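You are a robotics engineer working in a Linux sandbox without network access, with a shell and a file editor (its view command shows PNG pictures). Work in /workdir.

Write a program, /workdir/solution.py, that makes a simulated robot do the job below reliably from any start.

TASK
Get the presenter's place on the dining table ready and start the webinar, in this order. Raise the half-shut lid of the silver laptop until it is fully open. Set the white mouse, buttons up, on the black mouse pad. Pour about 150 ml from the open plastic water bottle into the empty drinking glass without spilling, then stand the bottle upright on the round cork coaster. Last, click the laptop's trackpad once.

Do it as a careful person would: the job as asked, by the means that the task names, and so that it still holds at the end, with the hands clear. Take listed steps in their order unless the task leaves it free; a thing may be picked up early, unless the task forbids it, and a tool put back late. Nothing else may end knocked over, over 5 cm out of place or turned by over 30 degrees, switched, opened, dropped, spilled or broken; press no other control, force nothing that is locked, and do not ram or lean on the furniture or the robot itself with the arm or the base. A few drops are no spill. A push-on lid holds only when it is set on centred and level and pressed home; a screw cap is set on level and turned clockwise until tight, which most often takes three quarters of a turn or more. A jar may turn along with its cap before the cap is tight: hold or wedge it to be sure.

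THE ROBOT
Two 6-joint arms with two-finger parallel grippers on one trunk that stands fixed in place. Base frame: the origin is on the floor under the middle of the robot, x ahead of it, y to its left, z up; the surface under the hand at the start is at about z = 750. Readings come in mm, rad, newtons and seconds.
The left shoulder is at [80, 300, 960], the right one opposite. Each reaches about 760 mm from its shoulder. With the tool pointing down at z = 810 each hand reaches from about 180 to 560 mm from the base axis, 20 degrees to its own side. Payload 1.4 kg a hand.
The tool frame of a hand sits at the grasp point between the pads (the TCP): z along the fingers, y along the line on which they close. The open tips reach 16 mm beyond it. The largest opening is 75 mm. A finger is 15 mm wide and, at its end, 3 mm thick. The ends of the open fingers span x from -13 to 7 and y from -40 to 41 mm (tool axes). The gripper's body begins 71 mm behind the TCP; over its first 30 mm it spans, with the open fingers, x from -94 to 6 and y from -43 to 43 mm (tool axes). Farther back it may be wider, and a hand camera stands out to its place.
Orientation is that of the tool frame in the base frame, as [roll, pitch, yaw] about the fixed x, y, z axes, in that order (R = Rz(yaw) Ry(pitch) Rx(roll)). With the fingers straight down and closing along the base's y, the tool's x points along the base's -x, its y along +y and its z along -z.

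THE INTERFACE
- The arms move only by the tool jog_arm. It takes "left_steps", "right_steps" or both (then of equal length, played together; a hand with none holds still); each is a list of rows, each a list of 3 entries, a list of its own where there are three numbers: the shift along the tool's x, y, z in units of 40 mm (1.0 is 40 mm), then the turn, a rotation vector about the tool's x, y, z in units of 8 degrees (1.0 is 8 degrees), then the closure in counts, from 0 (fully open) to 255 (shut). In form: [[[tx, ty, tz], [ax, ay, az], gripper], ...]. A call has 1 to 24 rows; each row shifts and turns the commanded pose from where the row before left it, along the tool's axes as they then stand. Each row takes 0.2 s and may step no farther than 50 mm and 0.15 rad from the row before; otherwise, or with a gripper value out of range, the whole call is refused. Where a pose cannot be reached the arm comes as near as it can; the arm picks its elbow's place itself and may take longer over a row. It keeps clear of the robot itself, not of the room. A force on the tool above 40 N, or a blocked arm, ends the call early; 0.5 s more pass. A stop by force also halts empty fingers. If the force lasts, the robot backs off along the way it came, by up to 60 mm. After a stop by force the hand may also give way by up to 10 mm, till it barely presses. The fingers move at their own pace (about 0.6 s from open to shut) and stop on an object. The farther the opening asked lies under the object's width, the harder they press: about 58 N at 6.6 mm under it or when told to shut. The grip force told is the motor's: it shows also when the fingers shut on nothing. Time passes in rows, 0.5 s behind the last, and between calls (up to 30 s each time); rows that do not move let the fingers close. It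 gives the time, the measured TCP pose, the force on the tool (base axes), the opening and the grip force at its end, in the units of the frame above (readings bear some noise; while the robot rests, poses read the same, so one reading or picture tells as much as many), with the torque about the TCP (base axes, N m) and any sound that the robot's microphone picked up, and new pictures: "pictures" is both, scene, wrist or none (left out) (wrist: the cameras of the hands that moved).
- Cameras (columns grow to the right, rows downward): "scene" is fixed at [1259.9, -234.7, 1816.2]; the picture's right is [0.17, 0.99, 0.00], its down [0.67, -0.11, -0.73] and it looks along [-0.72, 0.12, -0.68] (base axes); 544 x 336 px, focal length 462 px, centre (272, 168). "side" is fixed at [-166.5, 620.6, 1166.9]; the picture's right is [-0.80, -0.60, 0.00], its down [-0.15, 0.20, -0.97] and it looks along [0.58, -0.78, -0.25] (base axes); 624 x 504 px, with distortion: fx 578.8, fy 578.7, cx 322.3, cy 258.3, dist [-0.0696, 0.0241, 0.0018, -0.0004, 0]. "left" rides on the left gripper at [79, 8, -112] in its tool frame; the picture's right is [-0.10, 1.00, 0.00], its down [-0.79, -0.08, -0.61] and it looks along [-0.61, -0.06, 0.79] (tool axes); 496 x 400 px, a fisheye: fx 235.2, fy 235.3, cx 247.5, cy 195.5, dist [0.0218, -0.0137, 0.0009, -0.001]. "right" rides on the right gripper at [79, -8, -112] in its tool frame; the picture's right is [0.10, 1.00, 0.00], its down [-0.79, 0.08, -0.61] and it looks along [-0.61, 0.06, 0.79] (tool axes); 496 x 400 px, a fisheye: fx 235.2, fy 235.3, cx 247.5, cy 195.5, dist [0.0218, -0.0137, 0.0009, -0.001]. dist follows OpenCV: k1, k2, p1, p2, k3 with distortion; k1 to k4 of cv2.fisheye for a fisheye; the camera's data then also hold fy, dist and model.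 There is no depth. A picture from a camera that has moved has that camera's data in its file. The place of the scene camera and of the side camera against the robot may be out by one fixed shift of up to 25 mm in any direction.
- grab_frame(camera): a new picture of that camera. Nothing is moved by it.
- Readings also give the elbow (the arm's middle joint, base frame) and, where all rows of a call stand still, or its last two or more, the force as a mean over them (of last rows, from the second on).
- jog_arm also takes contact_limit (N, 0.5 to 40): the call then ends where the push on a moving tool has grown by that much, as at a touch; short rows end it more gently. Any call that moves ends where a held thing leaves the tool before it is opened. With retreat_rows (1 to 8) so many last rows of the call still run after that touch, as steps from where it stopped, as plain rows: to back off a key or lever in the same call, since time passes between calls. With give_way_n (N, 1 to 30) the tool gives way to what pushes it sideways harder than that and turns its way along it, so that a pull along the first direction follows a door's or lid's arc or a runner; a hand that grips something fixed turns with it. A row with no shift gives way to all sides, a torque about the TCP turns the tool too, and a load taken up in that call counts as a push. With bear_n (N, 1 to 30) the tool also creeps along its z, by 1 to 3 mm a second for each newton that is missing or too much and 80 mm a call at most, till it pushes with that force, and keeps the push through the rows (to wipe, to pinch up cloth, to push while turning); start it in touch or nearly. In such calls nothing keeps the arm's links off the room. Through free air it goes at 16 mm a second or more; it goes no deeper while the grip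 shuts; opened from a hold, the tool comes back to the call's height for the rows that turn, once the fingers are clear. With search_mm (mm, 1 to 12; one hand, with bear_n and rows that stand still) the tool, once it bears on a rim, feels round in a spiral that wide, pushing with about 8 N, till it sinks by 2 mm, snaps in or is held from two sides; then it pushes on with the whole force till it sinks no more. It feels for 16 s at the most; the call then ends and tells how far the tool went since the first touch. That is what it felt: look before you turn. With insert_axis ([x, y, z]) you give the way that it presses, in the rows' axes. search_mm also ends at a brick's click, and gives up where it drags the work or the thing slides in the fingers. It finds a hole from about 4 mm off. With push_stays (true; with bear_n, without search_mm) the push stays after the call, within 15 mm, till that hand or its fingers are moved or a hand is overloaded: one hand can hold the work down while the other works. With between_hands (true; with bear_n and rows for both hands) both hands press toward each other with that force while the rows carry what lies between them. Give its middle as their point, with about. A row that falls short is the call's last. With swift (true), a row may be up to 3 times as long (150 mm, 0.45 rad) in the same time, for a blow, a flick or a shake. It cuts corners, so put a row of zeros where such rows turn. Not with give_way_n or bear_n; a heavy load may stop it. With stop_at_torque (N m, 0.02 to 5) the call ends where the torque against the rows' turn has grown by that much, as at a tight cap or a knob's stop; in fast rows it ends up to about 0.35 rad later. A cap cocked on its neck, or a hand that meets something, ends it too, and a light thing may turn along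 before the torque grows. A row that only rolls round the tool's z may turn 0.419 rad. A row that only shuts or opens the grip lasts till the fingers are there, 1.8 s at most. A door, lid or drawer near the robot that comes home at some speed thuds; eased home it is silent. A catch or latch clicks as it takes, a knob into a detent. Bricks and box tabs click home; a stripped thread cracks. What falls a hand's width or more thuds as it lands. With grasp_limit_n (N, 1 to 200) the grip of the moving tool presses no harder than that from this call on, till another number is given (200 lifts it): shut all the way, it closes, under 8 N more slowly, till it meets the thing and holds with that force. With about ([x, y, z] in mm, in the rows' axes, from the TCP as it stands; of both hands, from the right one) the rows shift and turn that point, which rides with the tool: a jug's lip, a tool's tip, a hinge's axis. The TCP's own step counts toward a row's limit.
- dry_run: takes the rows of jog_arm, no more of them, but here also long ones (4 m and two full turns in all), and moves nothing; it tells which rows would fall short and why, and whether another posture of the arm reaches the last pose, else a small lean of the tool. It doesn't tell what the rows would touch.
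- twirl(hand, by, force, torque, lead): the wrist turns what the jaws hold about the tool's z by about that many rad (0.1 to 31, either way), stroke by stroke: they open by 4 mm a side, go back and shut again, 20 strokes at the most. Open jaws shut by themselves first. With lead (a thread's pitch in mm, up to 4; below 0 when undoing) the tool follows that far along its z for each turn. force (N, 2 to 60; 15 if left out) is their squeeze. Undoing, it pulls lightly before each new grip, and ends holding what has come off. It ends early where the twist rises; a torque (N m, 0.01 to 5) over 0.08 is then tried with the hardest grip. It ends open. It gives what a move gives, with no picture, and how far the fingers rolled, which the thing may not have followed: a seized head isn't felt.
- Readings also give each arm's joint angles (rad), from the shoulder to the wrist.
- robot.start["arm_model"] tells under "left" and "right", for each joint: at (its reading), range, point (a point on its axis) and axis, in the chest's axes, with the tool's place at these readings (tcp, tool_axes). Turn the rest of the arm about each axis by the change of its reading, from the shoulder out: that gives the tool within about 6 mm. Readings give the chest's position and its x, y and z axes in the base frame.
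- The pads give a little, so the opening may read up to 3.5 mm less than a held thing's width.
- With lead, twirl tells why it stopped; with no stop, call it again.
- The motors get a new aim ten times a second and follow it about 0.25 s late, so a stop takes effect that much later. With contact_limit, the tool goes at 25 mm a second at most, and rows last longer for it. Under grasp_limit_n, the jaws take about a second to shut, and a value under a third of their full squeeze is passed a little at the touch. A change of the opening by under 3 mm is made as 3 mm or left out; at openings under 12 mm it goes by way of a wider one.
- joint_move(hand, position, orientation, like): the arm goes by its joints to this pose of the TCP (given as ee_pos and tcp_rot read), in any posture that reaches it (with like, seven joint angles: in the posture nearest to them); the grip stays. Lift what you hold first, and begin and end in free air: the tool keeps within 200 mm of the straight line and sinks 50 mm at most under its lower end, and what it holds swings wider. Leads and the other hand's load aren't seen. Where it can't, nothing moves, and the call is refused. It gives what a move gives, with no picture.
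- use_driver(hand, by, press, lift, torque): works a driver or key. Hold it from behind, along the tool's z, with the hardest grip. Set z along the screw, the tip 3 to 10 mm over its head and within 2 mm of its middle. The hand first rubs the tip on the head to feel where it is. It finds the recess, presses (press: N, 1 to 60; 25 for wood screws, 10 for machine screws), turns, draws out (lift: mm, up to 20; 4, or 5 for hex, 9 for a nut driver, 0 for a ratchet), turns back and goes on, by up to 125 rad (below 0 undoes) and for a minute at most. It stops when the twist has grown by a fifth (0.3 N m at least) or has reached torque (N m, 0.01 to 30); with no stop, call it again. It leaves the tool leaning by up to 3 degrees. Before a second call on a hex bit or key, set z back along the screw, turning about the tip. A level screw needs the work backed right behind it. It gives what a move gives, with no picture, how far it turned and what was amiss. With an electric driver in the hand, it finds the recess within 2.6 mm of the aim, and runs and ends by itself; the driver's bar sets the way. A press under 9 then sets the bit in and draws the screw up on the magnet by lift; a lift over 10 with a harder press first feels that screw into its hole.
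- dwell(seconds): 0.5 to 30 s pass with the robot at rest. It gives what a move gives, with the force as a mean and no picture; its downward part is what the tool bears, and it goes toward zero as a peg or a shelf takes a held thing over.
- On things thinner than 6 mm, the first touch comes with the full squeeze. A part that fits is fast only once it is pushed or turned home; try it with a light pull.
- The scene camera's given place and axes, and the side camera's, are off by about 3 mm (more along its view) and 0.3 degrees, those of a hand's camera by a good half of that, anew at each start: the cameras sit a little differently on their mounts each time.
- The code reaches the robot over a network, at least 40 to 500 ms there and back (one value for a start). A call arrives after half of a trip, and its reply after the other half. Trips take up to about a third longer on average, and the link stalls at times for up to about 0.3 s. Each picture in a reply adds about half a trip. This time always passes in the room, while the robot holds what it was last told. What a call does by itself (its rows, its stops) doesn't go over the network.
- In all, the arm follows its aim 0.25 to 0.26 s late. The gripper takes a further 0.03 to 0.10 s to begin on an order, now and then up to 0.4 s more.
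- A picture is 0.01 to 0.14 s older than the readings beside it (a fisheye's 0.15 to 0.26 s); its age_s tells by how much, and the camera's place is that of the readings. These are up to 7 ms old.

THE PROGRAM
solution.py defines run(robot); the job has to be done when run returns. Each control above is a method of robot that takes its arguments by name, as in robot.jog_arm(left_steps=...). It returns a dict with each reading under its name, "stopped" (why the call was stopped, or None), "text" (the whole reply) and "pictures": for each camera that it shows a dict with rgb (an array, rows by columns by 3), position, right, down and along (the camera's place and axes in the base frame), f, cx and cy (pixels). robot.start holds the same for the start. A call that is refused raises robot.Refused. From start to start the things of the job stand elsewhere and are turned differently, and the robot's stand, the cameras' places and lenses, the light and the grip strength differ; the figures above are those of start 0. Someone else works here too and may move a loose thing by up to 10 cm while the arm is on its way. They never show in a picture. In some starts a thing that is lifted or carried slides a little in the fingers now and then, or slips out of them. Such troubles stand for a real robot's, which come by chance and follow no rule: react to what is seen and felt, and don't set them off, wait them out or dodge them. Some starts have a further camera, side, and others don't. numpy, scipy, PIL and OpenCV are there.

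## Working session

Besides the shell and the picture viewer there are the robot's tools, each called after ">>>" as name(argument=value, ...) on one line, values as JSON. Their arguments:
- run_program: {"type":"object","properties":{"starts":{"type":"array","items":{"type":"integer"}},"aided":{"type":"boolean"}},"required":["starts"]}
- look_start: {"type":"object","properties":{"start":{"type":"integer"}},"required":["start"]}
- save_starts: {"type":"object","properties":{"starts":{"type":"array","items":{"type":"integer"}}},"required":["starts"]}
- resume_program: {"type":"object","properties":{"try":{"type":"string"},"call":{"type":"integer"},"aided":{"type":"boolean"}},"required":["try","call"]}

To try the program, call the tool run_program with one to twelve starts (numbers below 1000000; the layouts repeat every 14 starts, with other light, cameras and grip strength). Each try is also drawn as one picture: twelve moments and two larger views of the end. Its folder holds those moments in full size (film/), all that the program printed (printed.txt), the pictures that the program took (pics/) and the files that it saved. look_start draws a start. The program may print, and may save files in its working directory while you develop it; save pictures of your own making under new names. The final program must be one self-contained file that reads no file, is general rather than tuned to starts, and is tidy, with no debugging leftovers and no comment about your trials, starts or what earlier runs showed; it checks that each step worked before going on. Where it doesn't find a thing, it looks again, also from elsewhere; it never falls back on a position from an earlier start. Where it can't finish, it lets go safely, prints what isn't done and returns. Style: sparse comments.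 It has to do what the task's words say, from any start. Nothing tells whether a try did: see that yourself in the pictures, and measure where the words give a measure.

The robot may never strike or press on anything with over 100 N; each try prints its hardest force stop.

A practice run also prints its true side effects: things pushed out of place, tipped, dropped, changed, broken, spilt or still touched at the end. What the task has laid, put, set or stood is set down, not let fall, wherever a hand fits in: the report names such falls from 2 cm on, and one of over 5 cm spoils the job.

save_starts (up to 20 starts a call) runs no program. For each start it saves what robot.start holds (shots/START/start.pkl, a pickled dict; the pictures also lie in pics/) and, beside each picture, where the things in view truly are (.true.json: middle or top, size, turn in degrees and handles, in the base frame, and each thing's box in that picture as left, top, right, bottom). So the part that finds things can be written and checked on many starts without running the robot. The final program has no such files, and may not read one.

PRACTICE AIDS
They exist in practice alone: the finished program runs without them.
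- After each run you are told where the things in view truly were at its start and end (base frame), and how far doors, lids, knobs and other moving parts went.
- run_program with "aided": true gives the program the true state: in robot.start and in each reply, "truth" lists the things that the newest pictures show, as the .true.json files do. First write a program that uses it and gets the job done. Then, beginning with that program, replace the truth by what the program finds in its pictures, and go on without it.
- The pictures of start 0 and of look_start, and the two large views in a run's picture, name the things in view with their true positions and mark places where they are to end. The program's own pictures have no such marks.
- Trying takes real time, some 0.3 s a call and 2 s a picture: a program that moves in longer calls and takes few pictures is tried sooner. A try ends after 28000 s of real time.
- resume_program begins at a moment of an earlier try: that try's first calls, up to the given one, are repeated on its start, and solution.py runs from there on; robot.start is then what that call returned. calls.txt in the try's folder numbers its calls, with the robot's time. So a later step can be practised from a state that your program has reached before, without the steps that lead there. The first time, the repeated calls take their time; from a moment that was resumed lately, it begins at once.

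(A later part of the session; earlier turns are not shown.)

>>> run_program(starts=[134,135,136,140,143,144,145,146])

```text
start 134: the program ran to its end; ended at 383 s after 348 calls; force stops 0; side effects: none; picture: runs/040_start134/film.png
truly, at the start (base frame, mm): laptop lid middle [596.0, 111.0, 847.0], turned to 44.8 degrees (shut 0.0, open 105.0); computer mouse middle [268.0, 0.0, 764.0], turned 167.0 degrees; mouse pad middle [324.0, 202.0, 762.0], turned 0.0 degrees; water bottle middle [574.0, -183.0, 856.0], turned -166.0 degrees; drinking glass middle [406.0, -123.0, 805.0], turned 131.0 degrees; cork coaster middle [384.0, -264.0, 753.0], turned 116.0 degrees; trackpad middle [651.0, 209.0, 765.0], slid to -0.0 (shut 0.0, open 1.0); right arrow key middle [506.0, 215.0, 764.0], slid to -0.0 (shut 0.0, open 2.0); enter key middle [493.0, 178.0, 764.0], slid to -0.0 (shut 0.0, open 2.0); backslash key middle [478.0, 165.0, 764.0], slid to -0.0 (shut 0.0, open 2.0); delete key middle [473.0, 145.0, 764.0], slid to -0.0 (shut 0.0, open 2.0); right bracket key middle [495.0, 155.0, 764.0], slid to -0.0 (shut 0.0, open 2.0); lid middle [550.0, -400.0, 756.0], turned 0.0 degrees; left bracket key middle [511.0, 146.0, 764.0], slid to -0.0 (shut 0.0, open 2.0); left arrow key middle [556.0, 187.0, 764.0], slid to -0.0 (shut 0.0, open 2.0); menu key middle [573.0, 177.0, 764.0], slid to -0.0 (shut 0.0, open 2.0)
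truly, at the end (base frame, mm): laptop lid middle [539.0, 11.0, 869.0], turned to 107.1 degrees (shut 0.0, open 105.0); computer mouse middle [322.0, 184.0, 768.0], turned -75.0 degrees; mouse pad middle [324.0, 202.0, 762.0], turned 0.0 degrees; water bottle middle [391.0, -264.0, 862.0], turned -128.0 degrees; drinking glass middle [406.0, -123.0, 805.0], turned 131.0 degrees; cork coaster middle [384.0, -264.0, 753.0], turned 116.0 degrees; trackpad middle [651.0, 207.0, 766.0], slid to -0.0 (shut 0.0, open 1.0); left mouse button middle [343.0, 206.0, 771.0], slid to -0.0 (shut 0.0, open 1.0); right mouse button middle [351.0, 176.0, 771.0], slid to -0.0 (shut 0.0, open 1.0); backslash key middle [477.0, 164.0, 765.0], slid to -0.0 (shut 0.0, open 2.0); right arrow key middle [506.0, 214.0, 765.0], slid to -0.0 (shut 0.0, open 2.0); enter key middle [493.0, 177.0, 765.0], slid to -0.0 (shut 0.0, open 2.0); delete key middle [472.0, 145.0, 765.0], slid to -0.0 (shut 0.0, open 2.0); right shift key middle [507.0, 191.0, 765.0], slid to -0.0 (shut 0.0, open 2.0); right bracket key middle [494.0, 154.0, 765.0], slid to -0.0 (shut 0.0, open 2.0); down arrow key middle [523.0, 204.0, 765.0], slid to -0.0 (shut 0.0, open 2.0)
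truly, parts that move: laptop lid turns from 0 (shut) to 105 (open) degrees: 44.8 at the start, 44.8 to 107.1 on the way, 107.1 at the end; trackpad slides from 0 (shut) to 1 (open) mm: -0 at the start, -0 to 1 on the way, -0 at the end; right arrow key slides from 0 (shut) to 2 (open) mm: -0 at the start, -0 to -0 on the way, -0 at the end; enter key slides from 0 (shut) to 2 (open) mm: -0 at the start, -0 to -0 on the way, -0 at the end; backslash key slides from 0 (shut) to 2 (open) mm: -0 at the start, -0 to -0 on the way, -0 at the end; delete key slides from 0 (shut) to 2 (open) mm: -0 at the start, -0 to -0 on the way, -0 at the end; right bracket key slides from 0 (shut) to 2 (open) mm: -0 at the start, -0 to -0 on the way, -0 at the end; left bracket key slides from 0 (shut) to 2 (open) mm: -0 at the start, -0 to -0 on the way, -0 at the end
All done, with about 147 ml in the glass.

start 135: the program ran to its end; ended at 407 s after 348 calls; force stops 0; side effects: none; picture: runs/040_start135/film.png
truly, at the start (base frame, mm): laptop lid middle [696.0, 111.0, 847.0], turned to 44.8 degrees (shut 0.0, open 105.0); computer mouse middle [427.0, -6.0, 764.0], turned -104.0 degrees; mouse pad middle [424.0, 202.0, 762.0], turned 0.0 degrees; water bottle middle [599.0, -141.0, 856.0], turned -99.0 degrees; drinking glass middle [402.0, -96.0, 805.0], turned 88.0 degrees; cork coaster middle [550.0, -287.0, 753.0], turned 76.0 degrees; trackpad middle [751.0, 209.0, 765.0], slid to -0.0 (shut 0.0, open 1.0); right arrow key middle [606.0, 215.0, 764.0], slid to -0.0 (shut 0.0, open 2.0); down arrow key middle [623.0, 205.0, 764.0], slid to -0.0 (shut 0.0, open 2.0); up arrow key middle [639.0, 196.0, 764.0], slid to -0.0 (shut 0.0,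 open 2.0); lid middle [650.0, -400.0, 756.0], turned 0.0 degrees; right mouse button middle [448.0, -27.0, 767.0], slid to -0.0 (shut 0.0, open 1.0); left arrow key middle [656.0, 187.0, 764.0], slid to -0.0 (shut 0.0, open 2.0); menu key middle [673.0, 177.0, 764.0], slid to -0.0 (shut 0.0, open 2.0); left mouse button middle [456.0, 3.0, 767.0], slid to -0.0 (shut 0.0, open 1.0); laptop middle [717.0, 149.0, 758.0], turned 151.0 degrees
truly, at the end (base frame, mm): laptop lid middle [638.0, 9.0, 869.0], turned to 107.7 degrees (shut 0.0, open 105.0); computer mouse middle [416.0, 181.0, 768.0], turned -88.0 degrees; mouse pad middle [424.0, 202.0, 762.0], turned 0.0 degrees; water bottle middle [551.0, -288.0, 862.0], turned -134.0 degrees; drinking glass middle [402.0, -96.0, 805.0], turned 88.0 degrees; cork coaster middle [550.0, -287.0, 753.0], turned 76.0 degrees; trackpad middle [751.0, 207.0, 766.0], slid to -0.0 (shut 0.0, open 1.0); left mouse button middle [441.0, 197.0, 771.0], slid to -0.0 (shut 0.0, open 1.0); right mouse button middle [442.0, 166.0, 771.0], slid to -0.0 (shut 0.0, open 1.0)
truly, parts that move: laptop lid turns from 0 (shut) to 105 (open) degrees: 44.8 at the start, 44.8 to 107.7 on the way, 107.7 at the end; trackpad slides from 0 (shut) to 1 (open) mm: -0 at the start, -0 to 1 on the way, -0 at the end; right arrow key slides from 0 (shut) to 2 (open) mm: -0 at the start, -0 to -0 on the way, -0 at the end; down arrow key slides from 0 (shut) to 2 (open) mm: -0 at the start, -0 to -0 on the way, -0 at the end; up arrow key slides from 0 (shut) to 2 (open) mm: -0 at the start, -0 to -0 on the way, -0 at the end; right mouse button slides from 0 (shut) to 1 (open) mm: -0 at the start, -0 to -0 on the way, -0 at the end; left arrow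 key slides from 0 (shut) to 2 (open) mm: -0 at the start, -0 to -0 on the way, -0 at the end; menu key slides from 0 (shut) to 2 (open) mm: -0 at the start, -0 to -0 on the way, -0 at the end
All done, with about 144 ml in the glass.

start 136: the program ran to its end; ended at 445 s after 400 calls; force stops 0; side effects: none; picture: runs/040_start136/film.png
truly, at the start (base frame, mm): laptop lid middle [596.0, 161.0, 847.0], turned to 44.8 degrees (shut 0.0, open 105.0); computer mouse middle [303.0, 6.0, 764.0], turned 23.0 degrees; mouse pad middle [324.0, 252.0, 762.0], turned 0.0 degrees; water bottle middle [543.0, -84.0, 856.0], turned -47.0 degrees; drinking glass middle [306.0, -156.0, 805.0], turned -18.0 degrees; cork coaster middle [447.0, -231.0, 753.0], turned 160.0 degrees; trackpad middle [651.0, 259.0, 765.0], slid to -0.0 (shut 0.0, open 1.0); right arrow key middle [506.0, 265.0, 764.0], slid to -0.0 (shut 0.0, open 2.0); enter key middle [493.0, 228.0, 764.0], slid to -0.0 (shut 0.0, open 2.0); right shift key middle [507.0, 242.0, 764.0], slid to -0.0 (shut 0.0, open 2.0); delete key middle [473.0, 195.0, 764.0], slid to -0.0 (shut 0.0, open 2.0); down arrow key middle [523.0, 255.0, 764.0], slid to -0.0 (shut 0.0, open 2.0); up arrow key middle [539.0, 246.0, 764.0], slid to -0.0 (shut 0.0, open 2.0); slash key middle [534.0, 227.0, 764.0], slid to -0.0 (shut 0.0, open 2.0); lid middle [550.0, -350.0, 756.0], turned 0.0 degrees; left arrow key middle [556.0, 237.0, 764.0], slid to -0.0 (shut 0.0, open 2.0)
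truly, at the end (base frame, mm): laptop lid middle [539.0, 60.0, 869.0], turned to 107.2 degrees (shut 0.0, open 105.0); computer mouse middle [316.0, 235.0, 768.0], turned 105.0 degrees; mouse pad middle [324.0, 252.0, 762.0], turned 0.0 degrees; water bottle middle [446.0, -230.0, 862.0], turned -98.0 degrees; drinking glass middle [306.0, -156.0, 805.0], turned -18.0 degrees; cork coaster middle [447.0, -231.0, 753.0], turned 160.0 degrees; trackpad middle [651.0, 257.0, 766.0], slid to -0.0 (shut 0.0, open 1.0); right mouse button middle [287.0, 243.0, 771.0], slid to -0.0 (shut 0.0, open 1.0); mouse wheel middle [291.0, 228.0, 772.0], turned to 0.0 degrees (shut 0.0, open 360.0); left mouse button middle [295.0, 213.0, 771.0], slid to -0.0 (shut 0.0, open 1.0); backslash key middle [477.0, 214.0, 765.0], slid to -0.0 (shut 0.0, open 2.0); power key middle [460.0, 182.0, 765.0], slid to -0.0 (shut 0.0, open 2.0); delete key middle [472.0, 194.0, 765.0], slid to -0.0 (shut 0.0, open 2.0); enter key middle [493.0, 227.0, 765.0], slid to -0.0 (shut 0.0, open 2.0); right arrow key middle [506.0, 264.0, 765.0], slid to -0.0 (shut 0.0, open 2.0); right shift key middle [507.0, 241.0, 765.0], slid to -0.0 (shut 0.0, open 2.0)
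truly, parts that move: laptop lid turns from 0 (shut) to 105 (open) degrees: 44.8 at the start, 44.8 to 107.2 on the way, 107.2 at the end; trackpad slides from 0 (shut) to 1 (open) mm: -0 at the start, -0 to 1 on the way, -0 at the end; right arrow key slides from 0 (shut) to 2 (open) mm: -0 at the start, -0 to -0 on the way, -0 at the end; enter key slides from 0 (shut) to 2 (open) mm: -0 at the start, -0 to -0 on the way, -0 at the end; right shift key slides from 0 (shut) to 2 (open) mm: -0 at the start, -0 to -0 on the way, -0 at the end; delete key slides from 0 (shut) to 2 (open) mm: -0 at the start, -0 to -0 on the way, -0 at the end; down arrow key slides from 0 (shut) to 2 (open) mm: -0 at the start, -0 to -0 on the way, -0 at the end; up arrow key slides from 0 (shut) to 2 (open) mm: -0 at the start, -0 to -0 on the way, -0 at the end
Trying anew to set the mouse on its pad: stopped in row 7 (left hand): the held thing left the tool; the commanded pose is now the measured one
All done, with about 144 ml in the glass.

start 140: the program ran to its end; ended at 423 s after 363 calls; force stops 0; side effects: none; picture: runs/040_start140/film.png
truly, at the start (base frame, mm): laptop lid middle [596.0, 61.0, 847.0], turned to 44.8 degrees (shut 0.0, open 105.0); computer mouse middle [275.0, -55.0, 764.0], turned -47.0 degrees; mouse pad middle [324.0, 152.0, 762.0], turned 0.0 degrees; water bottle middle [566.0, -298.0, 856.0], turned -83.0 degrees; drinking glass middle [282.0, -175.0, 805.0], turned 102.0 degrees; cork coaster middle [371.0, -409.0, 753.0], turned -109.0 degrees; trackpad middle [651.0, 159.0, 765.0], slid to -0.0 (shut 0.0, open 1.0); right shift key middle [507.0, 142.0, 764.0], slid to -0.0 (shut 0.0, open 2.0); enter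 key middle [493.0, 128.0, 764.0], slid to -0.0 (shut 0.0, open 2.0); backslash key middle [478.0, 115.0, 764.0], slid to -0.0 (shut 0.0, open 2.0); lid middle [550.0, -450.0, 756.0], turned 0.0 degrees; right bracket key middle [495.0, 105.0, 764.0], slid to -0.0 (shut 0.0, open 2.0); delete key middle [473.0, 95.0, 764.0], slid to -0.0 (shut 0.0, open 2.0); quote key middle [516.0, 115.0, 764.0], slid to -0.0 (shut 0.0, open 2.0); power key middle [460.0, 83.0, 764.0], slid to -0.0 (shut 0.0, open 2.0); left bracket key middle [511.0, 96.0, 764.0], slid to -0.0 (shut 0.0, open 2.0)
truly, at the end (base frame, mm): laptop lid middle [539.0, -40.0, 869.0], turned to 107.3 degrees (shut 0.0, open 105.0); computer mouse middle [317.0, 130.0, 768.0], turned -75.0 degrees; mouse pad middle [324.0, 152.0, 762.0], turned 0.0 degrees; water bottle middle [372.0, -411.0, 862.0], turned -53.0 degrees; drinking glass middle [282.0, -175.0, 805.0], turned 102.0 degrees; cork coaster middle [371.0, -409.0, 753.0], turned -109.0 degrees; trackpad middle [651.0, 157.0, 766.0], slid to -0.0 (shut 0.0, open 1.0); left mouse button middle [338.0, 152.0, 771.0], slid to -0.0 (shut 0.0, open 1.0); right mouse button middle [346.0, 122.0, 771.0], slid to -0.0 (shut 0.0, open 1.0); enter key middle [493.0, 127.0, 765.0], slid to -0.0 (shut 0.0, open 2.0); right shift key middle [507.0, 141.0, 765.0], slid to -0.0 (shut 0.0, open 2.0); lid middle [550.0, -450.0, 756.0], turned 0.0 degrees
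truly, parts that move: laptop lid turns from 0 (shut) to 105 (open) degrees: 44.8 at the start, 44.8 to 107.3 on the way, 107.3 at the end; trackpad slides from 0 (shut) to 1 (open) mm: -0 at the start, -0 to 1 on the way, -0 at the end; right shift key slides from 0 (shut) to 2 (open) mm: -0 at the start, -0 to -0 on the way, -0 at the end; enter key slides from 0 (shut) to 2 (open) mm: -0 at the start, -0 to -0 on the way, -0 at the end; backslash key slides from 0 (shut) to 2 (open) mm: -0 at the start, -0 to -0 on the way, -0 at the end; right bracket key slides from 0 (shut) to 2 (open) mm: -0 at the start, -0 to -0 on the way, -0 at the end; delete key slides from 0 (shut) to 2 (open) mm: -0 at the start, -0 to -0 on the way, -0 at the end; quote key slides from 0 (shut) to 2 (open) mm: -0 at the start, -0 to -0 on the way, -0 at the end
All done, with about 141 ml in the glass.

start 143: the program ran to its end; ended at 420 s after 375 calls; force stops 0; side effects: none; picture: runs/040_start143/film.png
truly, at the start (base frame, mm): laptop lid middle [596.0, 111.0, 846.0], turned to 44.4 degrees (shut 0.0, open 105.0); computer mouse middle [271.0, -9.0, 764.0], turned 160.0 degrees; mouse pad middle [324.0, 202.0, 762.0], turned 0.0 degrees; water bottle middle [470.0, -98.0, 856.0], turned 155.0 degrees; drinking glass middle [464.0, -214.0, 805.0], turned -171.0 degrees; cork coaster middle [412.0, -329.0, 753.0], turned 5.0 degrees; trackpad middle [651.0, 209.0, 765.0], slid to -0.0 (shut 0.0, open 1.0); right shift key middle [507.0, 192.0, 764.0], slid to -0.0 (shut 0.0, open 2.0); enter key middle [493.0, 178.0, 764.0], slid to -0.0 (shut 0.0, open 2.0); backslash key middle [478.0, 165.0, 764.0], slid to -0.0 (shut 0.0, open 2.0);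 delete key middle [473.0, 145.0, 764.0], slid to -0.0 (shut 0.0, open 2.0); right bracket key middle [495.0, 155.0, 764.0], slid to -0.0 (shut 0.0, open 2.0); quote key middle [516.0, 165.0, 764.0], slid to -0.0 (shut 0.0, open 2.0); lid middle [550.0, -400.0, 756.0], turned 0.0 degrees; left bracket key middle [511.0, 146.0, 764.0], slid to -0.0 (shut 0.0, open 2.0); semicolon key middle [533.0, 155.0, 764.0], slid to -0.0 (shut 0.0, open 2.0)
truly, at the end (base frame, mm): laptop lid middle [539.0, 10.0, 869.0], turned to 107.3 degrees (shut 0.0, open 105.0); computer mouse middle [321.0, 184.0, 768.0], turned -74.0 degrees; mouse pad middle [324.0, 202.0, 762.0], turned 0.0 degrees; water bottle middle [413.0, -330.0, 862.0], turned -157.0 degrees; drinking glass middle [464.0, -214.0, 805.0], turned -171.0 degrees; cork coaster middle [412.0, -329.0, 753.0], turned 5.0 degrees; trackpad middle [651.0, 207.0, 766.0], slid to -0.0 (shut 0.0, open 1.0); left mouse button middle [341.0, 206.0, 771.0], slid to -0.0 (shut 0.0, open 1.0); right mouse button middle [350.0, 176.0, 771.0], slid to -0.0 (shut 0.0, open 1.0); backslash key middle [477.0, 164.0, 765.0], slid to -0.0 (shut 0.0, open 2.0); right arrow key middle [506.0, 214.0, 765.0], slid to -0.0 (shut 0.0, open 2.0); enter key middle [493.0, 177.0, 765.0], slid to -0.0 (shut 0.0, open 2.0); power key middle [460.0, 132.0, 765.0], slid to -0.0 (shut 0.0, open 2.0); delete key middle [472.0, 145.0, 765.0], slid to -0.0 (shut 0.0, open 2.0); right shift key middle [507.0, 191.0, 765.0], slid to -0.0 (shut 0.0, open 2.0); right bracket key middle [494.0, 154.0, 765.0], slid to -0.0 (shut 0.0, open 2.0)
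truly, parts that move: laptop lid turns from 0 (shut) to 105 (open) degrees: 44.4 at the start, 44.4 to 107.3 on the way, 107.3 at the end; trackpad slides from 0 (shut) to 1 (open) mm: -0 at the start, -0 to 1 on the way, -0 at the end; right shift key slides from 0 (shut) to 2 (open) mm: -0 at the start, -0 to -0 on the way, -0 at the end; enter key slides from 0 (shut) to 2 (open) mm: -0 at the start, -0 to -0 on the way, -0 at the end; backslash key slides from 0 (shut) to 2 (open) mm: -0 at the start, -0 to -0 on the way, -0 at the end; delete key slides from 0 (shut) to 2 (open) mm: -0 at the start, -0 to -0 on the way, -0 at the end; right bracket key slides from 0 (shut) to 2 (open) mm: -0 at the start, -0 to -0 on the way, -0 at the end; quote key slides from 0 (shut) to 2 (open) mm: -0 at the start, -0 to -0 on the way, -0 at the end
All done, with about 147 ml in the glass.

start 144: the program ran to its end; ended at 462 s after 352 calls; force stops 0; side effects: none; picture: runs/040_start144/film.png
truly, at the start (base frame, mm): laptop lid middle [646.0, 111.0, 847.0], turned to 44.8 degrees (shut 0.0, open 105.0); computer mouse middle [326.0, -26.0, 764.0], turned -59.0 degrees; mouse pad middle [374.0, 202.0, 762.0], turned 0.0 degrees; water bottle middle [532.0, -190.0, 856.0], turned 126.0 degrees; drinking glass middle [340.0, -179.0, 805.0], turned 161.0 degrees; cork coaster middle [349.0, -312.0, 753.0], turned 30.0 degrees; trackpad middle [701.0, 209.0, 765.0], slid to -0.0 (shut 0.0, open 1.0); right arrow key middle [556.0, 215.0, 764.0], slid to -0.0 (shut 0.0, open 2.0); backslash key middle [528.0, 165.0, 764.0], slid to -0.0 (shut 0.0, open 2.0); enter key middle [543.0, 178.0, 764.0], slid to -0.0 (shut 0.0, open 2.0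); right shift key middle [557.0, 192.0, 764.0], slid to -0.0 (shut 0.0, open 2.0); down arrow key middle [573.0, 205.0, 764.0], slid to -0.0 (shut 0.0, open 2.0); delete key middle [523.0, 145.0, 764.0], slid to -0.0 (shut 0.0, open 2.0); right bracket key middle [545.0, 155.0, 764.0], slid to -0.0 (shut 0.0, open 2.0); quote key middle [566.0, 165.0, 764.0], slid to -0.0 (shut 0.0, open 2.0); up arrow key middle [589.0, 196.0, 764.0], slid to -0.0 (shut 0.0, open 2.0)
truly, at the end (base frame, mm): laptop lid middle [588.0, 10.0, 869.0], turned to 107.7 degrees (shut 0.0, open 105.0); computer mouse middle [371.0, 184.0, 768.0], turned 105.0 degrees; mouse pad middle [374.0, 202.0, 762.0], turned 0.0 degrees; water bottle middle [355.0, -315.0, 862.0], turned 140.0 degrees; drinking glass middle [340.0, -179.0, 805.0], turned 161.0 degrees; cork coaster middle [349.0, -312.0, 753.0], turned 30.0 degrees; trackpad middle [701.0, 207.0, 766.0], slid to -0.0 (shut 0.0, open 1.0); right mouse button middle [342.0, 193.0, 771.0], slid to -0.0 (shut 0.0, open 1.0); left mouse button middle [350.0, 163.0, 771.0], slid to -0.0 (shut 0.0, open 1.0); delete key middle [522.0, 144.0, 765.0], slid to -0.0 (shut 0.0, open 2.0); enter key middle [543.0, 176.0, 765.0], slid to -0.0 (shut 0.0, open 2.0); right shift key middle [557.0, 191.0, 765.0], slid to -0.0 (shut 0.0, open 2.0); right bracket key middle [544.0, 154.0, 765.0], slid to -0.0 (shut 0.0, open 2.0); louder key middle [527.0, 122.0, 765.0], slid to -0.0 (shut 0.0, open 2.0); down arrow key middle [572.0, 204.0, 765.0], slid to -0.0 (shut 0.0, open 2.0); equals key middle [543.0, 132.0, 765.0], slid to -0.0 (shut 0.0, open 2.0)
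truly, parts that move: laptop lid turns from 0 (shut) to 105 (open) degrees: 44.8 at the start, 44.8 to 107.7 on the way, 107.7 at the end; trackpad slides from 0 (shut) to 1 (open) mm: -0 at the start, -0 to 1 on the way, -0 at the end; right arrow key slides from 0 (shut) to 2 (open) mm: -0 at the start, -0 to -0 on the way, -0 at the end; backslash key slides from 0 (shut) to 2 (open) mm: -0 at the start, -0 to -0 on the way, -0 at the end; enter key slides from 0 (shut) to 2 (open) mm: -0 at the start, -0 to -0 on the way, -0 at the end; right shift key slides from 0 (shut) to 2 (open) mm: -0 at the start, -0 to -0 on the way, -0 at the end; down arrow key slides from 0 (shut) to 2 (open) mm: -0 at the start, -0 to -0 on the way, -0 at the end; delete key slides from 0 (shut) to 2 (open) mm: -0 at the start, -0 to -0 on the way, -0 at the end
All done, with about 148 ml in the glass.

start 145: the program ran to its end; ended at 384 s after 359 calls; force stops 0; side effects: none; picture: runs/040_start145/film.png
truly, at the start (base frame, mm): laptop lid middle [646.0, 111.0, 847.0], turned to 44.8 degrees (shut 0.0, open 105.0); computer mouse middle [334.0, -76.0, 764.0], turned 81.0 degrees; mouse pad middle [374.0, 202.0, 762.0], turned 0.0 degrees; water bottle middle [526.0, -135.0, 856.0], turned -86.0 degrees; drinking glass middle [353.0, -187.0, 805.0], turned -109.0 degrees; cork coaster middle [422.0, -397.0, 753.0], turned 100.0 degrees; trackpad middle [701.0, 209.0, 765.0], slid to -0.0 (shut 0.0, open 1.0); right arrow key middle [556.0, 215.0, 764.0], slid to -0.0 (shut 0.0, open 2.0); down arrow key middle [573.0, 205.0, 764.0], slid to -0.0 (shut 0.0, open 2.0); up arrow key middle [589.0, 196.0, 764.0], slid to -0.0 (shut 0.0, open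 2.0); lid middle [600.0, -400.0, 756.0], turned 0.0 degrees; left mouse button middle [306.0, -87.0, 767.0], slid to -0.0 (shut 0.0, open 1.0); left arrow key middle [606.0, 187.0, 764.0], slid to -0.0 (shut 0.0, open 2.0); mouse wheel middle [309.0, -72.0, 768.0], turned to 0.0 degrees (shut 0.0, open 360.0); right mouse button middle [311.0, -56.0, 767.0], slid to -0.0 (shut 0.0, open 1.0); menu key middle [623.0, 177.0, 764.0], slid to -0.0 (shut 0.0, open 2.0)
truly, at the end (base frame, mm): laptop lid middle [588.0, 10.0, 869.0], turned to 107.6 degrees (shut 0.0, open 105.0); computer mouse middle [365.0, 180.0, 768.0], turned 89.0 degrees; mouse pad middle [374.0, 202.0, 762.0], turned 0.0 degrees; water bottle middle [427.0, -396.0, 862.0], turned -111.0 degrees; drinking glass middle [353.0, -187.0, 805.0], turned -109.0 degrees; cork coaster middle [422.0, -397.0, 753.0], turned 100.0 degrees; trackpad middle [701.0, 207.0, 766.0], slid to -0.0 (shut 0.0, open 1.0); right mouse button middle [340.0, 196.0, 771.0], slid to -0.0 (shut 0.0, open 1.0); left mouse button middle [339.0, 164.0, 771.0], slid to -0.0 (shut 0.0, open 1.0); power key middle [510.0, 132.0, 765.0], slid to -0.0 (shut 0.0, open 2.0); delete key middle [522.0, 144.0, 765.0], slid to -0.0 (shut 0.0, open 2.0); enter key middle [543.0, 176.0, 765.0], slid to -0.0 (shut 0.0, open 2.0); right shift key middle [557.0, 191.0, 765.0], slid to -0.0 (shut 0.0, open 2.0); right bracket key middle [544.0, 154.0, 765.0], slid to -0.0 (shut 0.0, open 2.0); louder key middle [527.0, 122.0, 765.0], slid to -0.0 (shut 0.0, open 2.0); equals key middle [543.0, 132.0, 765.0], slid to -0.0 (shut 0.0, open 2.0)
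truly, parts that move: laptop lid turns from 0 (shut) to 105 (open) degrees: 44.8 at the start, 44.8 to 107.6 on the way, 107.6 at the end; trackpad slides from 0 (shut) to 1 (open) mm: -0 at the start, -0 to 1 on the way, -0 at the end; right arrow key slides from 0 (shut) to 2 (open) mm: -0 at the start, -0 to -0 on the way, -0 at the end; down arrow key slides from 0 (shut) to 2 (open) mm: -0 at the start, -0 to -0 on the way, -0 at the end; up arrow key slides from 0 (shut) to 2 (open) mm: -0 at the start, -0 to -0 on the way, -0 at the end; left mouse button slides from 0 (shut) to 1 (open) mm: -0 at the start, -0 to -0 on the way, -0 at the end; left arrow key slides from 0 (shut) to 2 (open) mm: -0 at the start, -0 to -0 on the way, -0 at the end; mouse wheel turns from 0 (shut) to 360 (open) degrees: 0 at the start, 0 to 0 on the way, 0 at the end
All done, with about 150 ml in the glass.

start 146: the program ran to its end; ended at 453 s after 393 calls; force stops 0; side effects: none; picture: runs/040_start146/film.png
truly, at the start (base frame, mm): laptop lid middle [596.0, 61.0, 847.0], turned to 44.8 degrees (shut 0.0, open 105.0); computer mouse middle [275.0, -92.0, 764.0], turned 54.0 degrees; mouse pad middle [324.0, 152.0, 762.0], turned 0.0 degrees; water bottle middle [556.0, -306.0, 856.0], turned 162.0 degrees; drinking glass middle [425.0, -151.0, 805.0], turned -88.0 degrees; cork coaster middle [310.0, -366.0, 753.0], turned -179.0 degrees; trackpad middle [651.0, 159.0, 765.0], slid to -0.0 (shut 0.0, open 1.0); right arrow key middle [506.0, 165.0, 764.0], slid to -0.0 (shut 0.0, open 2.0); down arrow key middle [523.0, 155.0, 764.0], slid to -0.0 (shut 0.0, open 2.0); right shift key middle [507.0, 142.0, 764.0], slid to -0.0 (shut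 0.0, open 2.0); enter key middle [493.0, 128.0, 764.0], slid to -0.0 (shut 0.0, open 2.0); backslash key middle [478.0, 115.0, 764.0], slid to -0.0 (shut 0.0, open 2.0); up arrow key middle [539.0, 146.0, 764.0], slid to -0.0 (shut 0.0, open 2.0); lid middle [550.0, -450.0, 756.0], turned 0.0 degrees; right bracket key middle [495.0, 105.0, 764.0], slid to -0.0 (shut 0.0, open 2.0); delete key middle [473.0, 95.0, 764.0], slid to -0.0 (shut 0.0, open 2.0)
truly, at the end (base frame, mm): laptop lid middle [539.0, -39.0, 869.0], turned to 106.7 degrees (shut 0.0, open 105.0); computer mouse middle [316.0, 136.0, 768.0], turned 107.0 degrees; mouse pad middle [324.0, 152.0, 762.0], turned 0.0 degrees; water bottle middle [313.0, -365.0, 862.0], turned 96.0 degrees; drinking glass middle [425.0, -151.0, 805.0], turned -88.0 degrees; cork coaster middle [310.0, -366.0, 753.0], turned -179.0 degrees; trackpad middle [651.0, 157.0, 766.0], slid to -0.0 (shut 0.0, open 1.0); right mouse button middle [287.0, 143.0, 771.0], slid to -0.0 (shut 0.0, open 1.0); mouse wheel middle [292.0, 128.0, 772.0], turned to 0.0 degrees (shut 0.0, open 360.0); left mouse button middle [296.0, 113.0, 771.0], slid to -0.0 (shut 0.0, open 1.0); right arrow key middle [506.0, 164.0, 765.0], slid to -0.0 (shut 0.0, open 2.0); backslash key middle [477.0, 114.0, 765.0], slid to -0.0 (shut 0.0, open 2.0); enter key middle [493.0, 127.0, 765.0], slid to -0.0 (shut 0.0, open 2.0); right shift key middle [507.0, 141.0, 765.0], slid to -0.0 (shut 0.0, open 2.0); delete key middle [472.0, 95.0, 765.0], slid to -0.0 (shut 0.0, open 2.0); down arrow key middle [523.0, 154.0, 765.0], slid to -0.0 (shut 0.0, open 2.0)
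truly, parts that move: laptop lid turns from 0 (shut) to 105 (open) degrees: 44.8 at the start, 44.8 to 106.7 on the way, 106.7 at the end; trackpad slides from 0 (shut) to 1 (open) mm: -0 at the start, -0 to 1 on the way, -0 at the end; right arrow key slides from 0 (shut) to 2 (open) mm: -0 at the start, -0 to -0 on the way, -0 at the end; down arrow key slides from 0 (shut) to 2 (open) mm: -0 at the start, -0 to -0 on the way, -0 at the end; right shift key slides from 0 (shut) to 2 (open) mm: -0 at the start, -0 to -0 on the way, -0 at the end; enter key slides from 0 (shut) to 2 (open) mm: -0 at the start, -0 to -0 on the way, -0 at the end; backslash key slides from 0 (shut) to 2 (open) mm: -0 at the start, -0 to -0 on the way, -0 at the end; up arrow key slides from 0 (shut) to 2 (open) mm: -0 at the start, -0 to -0 on the way, -0 at the end
Trying anew to set the mouse on its pad: stopped in row 8 (left hand): the held thing left the tool; the commanded pose is now the measured one
All done, with about 148 ml in the glass.
```

```bash
cd /workdir; export OMP_NUM_THREADS=1 OPENBLAS_NUM_THREADS=1; python3 dev/verify.py '040_*'; grep -v "^[0-9]* check" runs/040_start134/trace.txt | cut -c1-170 | head -90
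```

```text
30 survey set() lap [557.  43.]; bot [ 571. -184.]; gla [ 405. -123.]; mou [268.  -1.]; coa [ 383. -264.]; pad [326. 201.] [27s]
36 choose rank_forks['left', [-1.0, 0.52, -1.0]] [0s]
54 reach ('left', 'laptop') err [ 0.4  0.3 -0.7] [2s]
66 open_lid END t=98.6 [6s]
73 choose rank_mouse_holds['left', [3.14, 0.0, 0.0, 0.0]] [1s]
93 reach ('left', 'mouse') err [ 0.6 -0.6  0.2] [3s]
95 take ('left', 'mouse') gap 56.6 weigh 0.31 z 787 None [0s]
115 carry err [0.8 0.3 1.9] [6s]
126 set_down [316.6 183.4 754.    3.4] [0s]
130 move_mouse END t=164.3 [13s]
137 plan_bottle ['right', [0.31, 105.0, 14.0], 0.22, 0] [2s]
159 reach ('right', 'bottle') err [ 0.5  0.1 -0.7] [4s]
164 take ('right', 'bottle') gap 62.0 weigh 0.38 z 863 None [0s]
168 sight_grip 18.5 [103.5  14.8] tilt 5.8 load 0.38 [2s]
168 plan_pour [ 90. -30.] cost 2.3 eye [-116.4  195.9  148.9] [1s]
174 sight_grip 18.1 [103.5  14.8] tilt 1.4 load 0.37 [2s]
179 sight_grip 18.9 [102.8  14.7] tilt 0.1 load 0.37 [2s]
184 sight_grip 20.0 [101.7  14. ] tilt 1.4 load 0.37 [2s]
189 sight_grip 19.0 [102.2  13.6] tilt 0.7 load 0.37 [2s]
194 sight_grip 19.5 [102.3  14.2] tilt 0.6 load 0.37 [2s]
194 carry err [ 1.9  0.9 -0.7] [15s]
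209 sight_grip 20.1 [103.4  15.3] tilt 43.8 load 0.37 [2s]
212 update 9.0 wet False t 254.0 tilt None [0s]
214 update 9.0 wet False t 255.4 tilt None [0s]
216 update 9.0 wet False t 256.9 tilt None [0s]
218 update 9.0 wet False t 258.0 tilt None [0s]
220 update 9.0 wet False t 259.4 tilt None [0s]
222 update 9.0 wet False t 260.7 tilt None [0s]
224 update 9.0 wet False t 262.1 tilt None [0s]
226 update 9.0 wet False t 263.4 tilt None [0s]
228 update 9.0 wet False t 264.8 tilt None [0s]
230 update 9.0 wet False t 266.1 tilt None [0s]
232 update 9.0 wet False t 267.4 tilt None [0s]
234 update 9.0 wet False t 268.8 tilt None [0s]
236 update 9.0 wet False t 270.1 tilt None [0s]
238 update 9.0 wet False t 271.5 tilt None [0s]
240 update 9.0 wet False t 272.9 tilt None [0s]
242 update 9.0 wet False t 274.2 tilt None [0s]
244 update 9.0 wet False t 275.6 tilt None [0s]
246 update 9.0 wet False t 276.9 tilt None [0s]
248 update 14.5 wet True t 278.3 tilt None [0s]
250 update 21.0 wet True t 279.4 tilt None [0s]
252 update 32.0 wet True t 280.8 tilt None [0s]
254 update 38.0 wet True t 281.9 tilt None [0s]
256 update 42.0 wet True t 283.0 tilt None [0s]
258 update 45.0 wet True t 284.2 tilt None [0s]
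260 update 48.0 wet True t 285.3 tilt None [0s]
262 update 50.5 wet True t 286.5 tilt None [0s]
264 update 53.5 wet True t 287.6 tilt None [0s]
266 update 55.5 wet True t 288.8 tilt None [0s]
268 update 57.0 wet True t 290.0 tilt None [0s]
270 update 58.0 wet True t 291.1 tilt None [0s]
272 update 59.0 wet True t 292.3 tilt None [0s]
274 update 60.5 wet True t 293.4 tilt None [0s]
276 update 60.5 wet True t 296.0 tilt None [0s]
280 sight_grip 21.2 [103.1  15.1] tilt 48.9 load 0.37 [3s]
281 pour END t=303.7 [36s]
285 sight_grip 20.2 [103.9  16.8] tilt 1.5 load 0.27 [3s]
296 sight_grip 19.3 [104.2  17. ] tilt 0.7 load 0.27 [2s]
301 sight_grip 19.3 [104.   16.8] tilt 0.6 load 0.27 [2s]
301 carry err [1.5 2.  0.6] [6s]
311 set_down [ 384.  -264.9  756. ] [0s]
315 stand_bottle END t=336.4 [8s]
322 choose rank_presses['left', [649.93, 204.11, 766.0]] [1s]
342 reach ('left', 'laptop') err [0.5 1.  0.2] [2s]
343 HEARD click
345 click END t=375.8 [5s]
```

View /workdir/view/a.png

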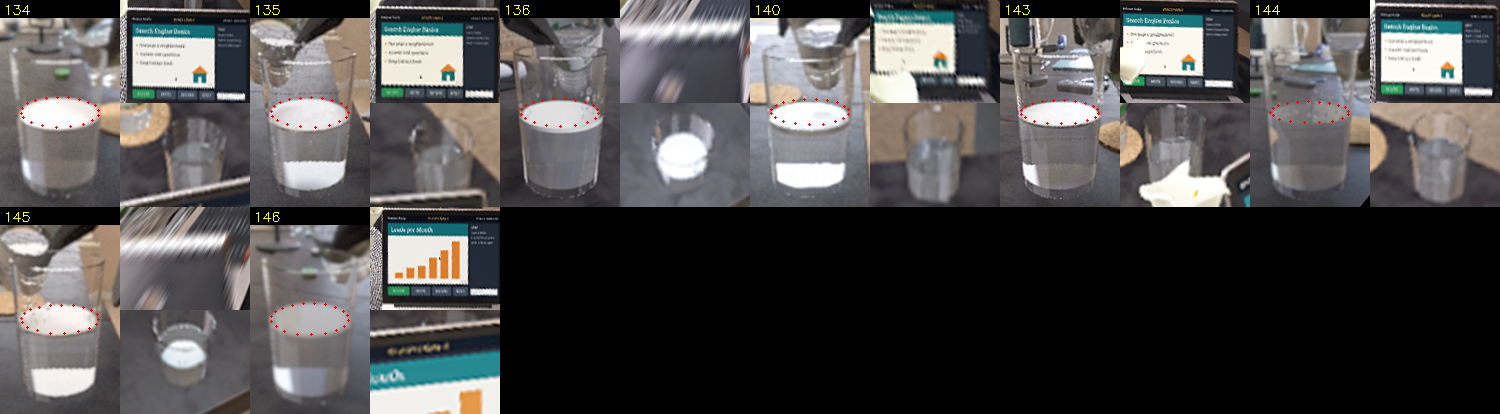

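```bash
cd /workdir && tail -12 runs/040_start146/trace.txt | cut -c1-200; grep -c . runs/040_start146/calls.txt; tail -12 runs/040_start146/calls.txt | cut -c1-260; cat dev/d2.py; ls runs/040_start146 runs/040_start146/film; for s in 135 136 140 143 144 145 146; do echo == $s; grep -E "sight_grip|STOP|!!|HEARD" runs/040_start$s/trace.txt | cut -c1-70 | awk '{printf "%s | ", $0} END {print ""}' | sed 's/sight_grip//g; s/load [0-9.]* \[[0-9]*s\]//g'; done
```

```text
349 sight_grip 18.0 [111.4  19.4] tilt 2.1 load 0.28 [2s]
349 carry err [ 0.3  2.8 -2.8] [17s]
358 set_down [ 308.1 -366.8  756. ] [0s]
362 check ('bottle',) lap [554.  -6.]; gla [ 424. -152.]; coa [ 308. -367.]; pad [323. 150.]; mou [314. 134.]; bot [ 311. -366.] [1s]
362 stand_bottle END t=409.2 [19s]
369 check ('laptop',) lap [554.  -6.]; gla [ 424. -152.]; coa [ 308. -367.]; pad [323. 150.]; mou [314. 134.]; bot [ 311. -366.] [1s]
369 choose rank_presses['left', [646.73, 155.3, 766.0]] [1s]
375 check ('laptop',) lap [555.  -6.]; gla [ 424. -152.]; coa [ 308. -367.]; pad [323. 150.]; mou [314. 134.]; bot [ 311. -366.] [1s]
381 check ('laptop',) lap [554.  -6.]; gla [ 424. -152.]; coa [ 308. -367.]; pad [323. 150.]; mou [314. 134.]; bot [ 311. -366.] [1s]
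387 reach ('left', 'laptop') err [-0.6  0.1 -1. ] [2s]
388 HEARD click
390 click END t=446.5 [4s]
393
382 435.4 s jog_arm
383 436.4 s jog_arm
384 437.4 s jog_arm
385 438.4 s jog_arm
386 439.8 s jog_arm
387 440.8 s jog_arm
388 443.2 s jog_arm
389 444.5 s jog_arm
390 446.5 s jog_arm
391 448.1 s jog_arm
392 452.1 s jog_arm
393 453.3 s jog_arm
import pickle,numpy as np,sys
L=pickle.load(open(f'runs/{sys.argv[1]}/log.pkl','rb'));h=sys.argv[2]
for a in sys.argv[3:]:
  a,b=map(int,a.split('-'));print('--',sys.argv[1])
  for i in range(a,b+1):
    n,k,r=L[i]
    if n=='grab_frame': continue
    rows=k.get(h+'_steps')
    if n=='jog_arm' and rows is None: continue
    print(i,n[:5],len(rows) if rows else '',rows[-1][2] if rows else '',r['time_s'],r[h+'_ee_pos'],'gap',r[h+'_finger_gap'],'F',r[h+'_grasp_force'],r[h+'_contact_force'],(r['stopped'] or '')[:58],r.get('heard') or '')
runs/040_start146:
calls.txt
film
film.png
log.pkl
notes.pkl
pics
printed.txt
solution.py
trace.txt

runs/040_start146/film:
00_0s.png
01_66s.png
02_100s.png
03_122s.png
04_179s.png
05_226s.png
06_274s.png
07_315s.png
08_362s.png
09_377s.png
10_409s.png
11_453s.png
== 135
162  17.8 [104.   13.4] tilt 3.7  | 167  17.3 [103.3  12.6] tilt 1.3  | 172  17.2 [103.8  13. ] tilt 1.4  | 177  17.9 [103.4  13.2] tilt 0.4  | 182  17.5 [103.3  12.6] tilt 0.5  | 187  17.9 [103.4  13. ] tilt 0.3  | 202  19.0 [104.2  14. ] tilt 43.5  | 271  18.7 [104.6  14. ] tilt 50.2  | 276  18.6 [103.2  13.1] tilt 1.9  | 287  18.5 [104.2  13.7] tilt 0.9  | 292  19.2 [104.3  14.2] tilt 1.5  | 297  17.8 [103.7  13.2] tilt 0.5  | 302  19.0 [104.2  13.6] tilt 1.5  | 307  19.7 [104.5  14. ] tilt 2.3  | 343 HEARD click | 
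== 136
89 STOP stopped in row 7 (left hand): the held thing left the tool; th | 89 carry !! Again stopped in row 7 (left hand): the held thing left th | 89 move_mouse !! Again stopped in row 7 (left hand): the held thing le | 198  18.5 [109.   15.2] tilt 5.7  | 207  20.0 [108.9  17.2] tilt 0.2  | 212  18.7 [108.7  15.1] tilt 1.0  | 217  17.9 [108.8  14.7] tilt 1.9  | 222  17.8 [108.9  15. ] tilt 2.0  | 227  17.2 [109.3  14.6] tilt 1.8  | 232  17.0 [109.4  14.9] tilt 1.5  | 247  18.0 [110.   15.8] tilt 43.0  | 314  18.6 [110.2  16. ] tilt 48.9  | 319  17.7 [109.4  15.1] tilt 1.6  | 330  17.9 [109.8  15.9] tilt 1.5  | 335  17.6 [110.1  15.8] tilt 1.1  | 340  17.5 [109.7  15.9] tilt 1.2  | 345  17.4 [109.9  15.8] tilt 1.5  | 350  17.5 [109.7  16.2] tilt 1.1  | 355  18.4 [109.7  16.5] tilt 2.1  | 395 HEARD click | 
== 140
165  18.8 [106.9  14.6] tilt 6.0  | 174  19.2 [107.9  16.4] tilt 1.1  | 179  19.5 [108.2  16.6] tilt 0.5  | 184  19.9 [109.3  18.3] tilt 0.7  | 189  20.0 [109.1  17.8] tilt 0.9  | 194  20.8 [109.   17.9] tilt 1.9  | 199  21.4 [108.3  17.9] tilt 2.0  | 204  21.4 [108.3  17.9] tilt 2.0  | 209  20.7 [108.5  17.5] tilt 1.2  | 219  21.4 [109.7  19.2] tilt 43.9  | 278  19.8 [110.8  22.2] tilt 50.9  | 283  19.2 [108.7  19. ] tilt 0.8  | 294  18.8 [110.3  20.4] tilt 0.3  | 299  18.6 [109.7  19.9] tilt 0.4  | 304  19.0 [109.8  19.9] tilt 1.2  | 309  17.6 [109.3  18.8] tilt 0.2  | 314  18.0 [108.6  18. ] tilt 0.4  | 319  18.5 [108.5  17.9] tilt 0.6  | 358 HEARD click | 
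== 143
180  18.4 [103.6  13.6] tilt 3.1  | 185  18.0 [103.6  12.9] tilt 2.3  | 190  19.4 [109.1  17. ] tilt 1.1  | 195  19.7 [108.9  17.1] tilt 0.6  | 200  19.9 [109.1  16.6] tilt 0.1  | 205  19.3 [108.9  16.9] tilt 0.5  | 210  20.1 [109.1  17.2] tilt 1.3  | 215  19.6 [109.   16.8] tilt 0.9  | 220  20.4 [108.5  16.3] tilt 1.3  | 241  20.0 [113.6  19. ] tilt 44.7  | 308  19.4 [113.7  19. ] tilt 50.2  | 313  19.7 [114.1  18.8] tilt 1.3  | 325  19.2 [114.   19.1] tilt 0.6  | 330  19.4 [113.9  18.7] tilt 0.4  | 370 HEARD click | 
== 144
175  18.9 [103.   13.4] tilt 4.0  | 180  18.6 [103.5  13.4] tilt 0.8  | 185  18.1 [103.3  13.4] tilt 0.9  | 190  19.0 [102.4  12.8] tilt 0.2  | 195  18.8 [102.8  13.1] tilt 0.5  | 200  19.2 [102.5  12.9] tilt 0.6  | 205  18.0 [103.5  13.7] tilt 1.4  | 220  18.5 [103.8  13. ] tilt 43.9  | 287  19.7 [103.7  13.8] tilt 48.9  | 292  19.2 [103.2  13.3] tilt 1.1  | 303  18.4 [103.6  13.4] tilt 0.5  | 308  18.8 [104.1  13.8] tilt 0.8  | 347 HEARD click | 
== 145
165  19.0 [107.5  13.1] tilt 2.3  | 174  18.2 [106.3  11. ] tilt 2.5  | 179  18.6 [105.9  11.1] tilt 1.5  | 184  18.3 [106.2  11. ] tilt 1.9  | 189  18.3 [105.9  10.3] tilt 1.7  | 194  18.0 [105.9  10.3] tilt 2.3  | 199  18.2 [106.1  10.7] tilt 2.5  | 209  19.6 [107.2  13.5] tilt 42.4  | 282  19.8 [107.2  13.7] tilt 49.7  | 287  18.8 [106.8  10.9] tilt 1.2  | 299  18.7 [105.9  10.5] tilt 0.6  | 304  18.8 [106.3  10.8] tilt 1.1  | 309  18.0 [107.1  11.1] tilt 0.3  | 314  17.5 [106.8  10.1] tilt 0.9  | 354 HEARD click | 
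== 146
99 STOP stopped in row 8 (left hand): the held thing left the tool; th | 99 carry !! Again stopped in row 8 (left hand): the held thing left th | 99 move_mouse !! Again stopped in row 8 (left hand): the held thing le | 202  19.5 [104.6  14.2] tilt 2.6  | 207  19.4 [104.5  14.2] tilt 1.2  | 212  19.9 [103.4  14.2] tilt 0.7  | 217  20.0 [104.4  15.2] tilt 1.0  | 222  19.7 [104.7  15.4] tilt 0.7  | 227  20.2 [104.5  15.7] tilt 1.1  | 237  20.0 [105.7  16.1] tilt 43.7  | 308  19.8 [106.3  15.9] tilt 49.8  | 313  19.4 [107.6  18.5] tilt 2.4  | 324  17.8 [111.8  21.5] tilt 1.6  | 329  17.5 [111.4  20.2] tilt 1.8  | 334  17.9 [111.2  19.7] tilt 1.0  | 339  18.0 [111.4  19.5] tilt 1.4  | 344  17.2 [111.6  19. ] tilt 2.3  | 349  18.0 [111.4  19.4] tilt 2.1  | 388 HEARD click | 
```

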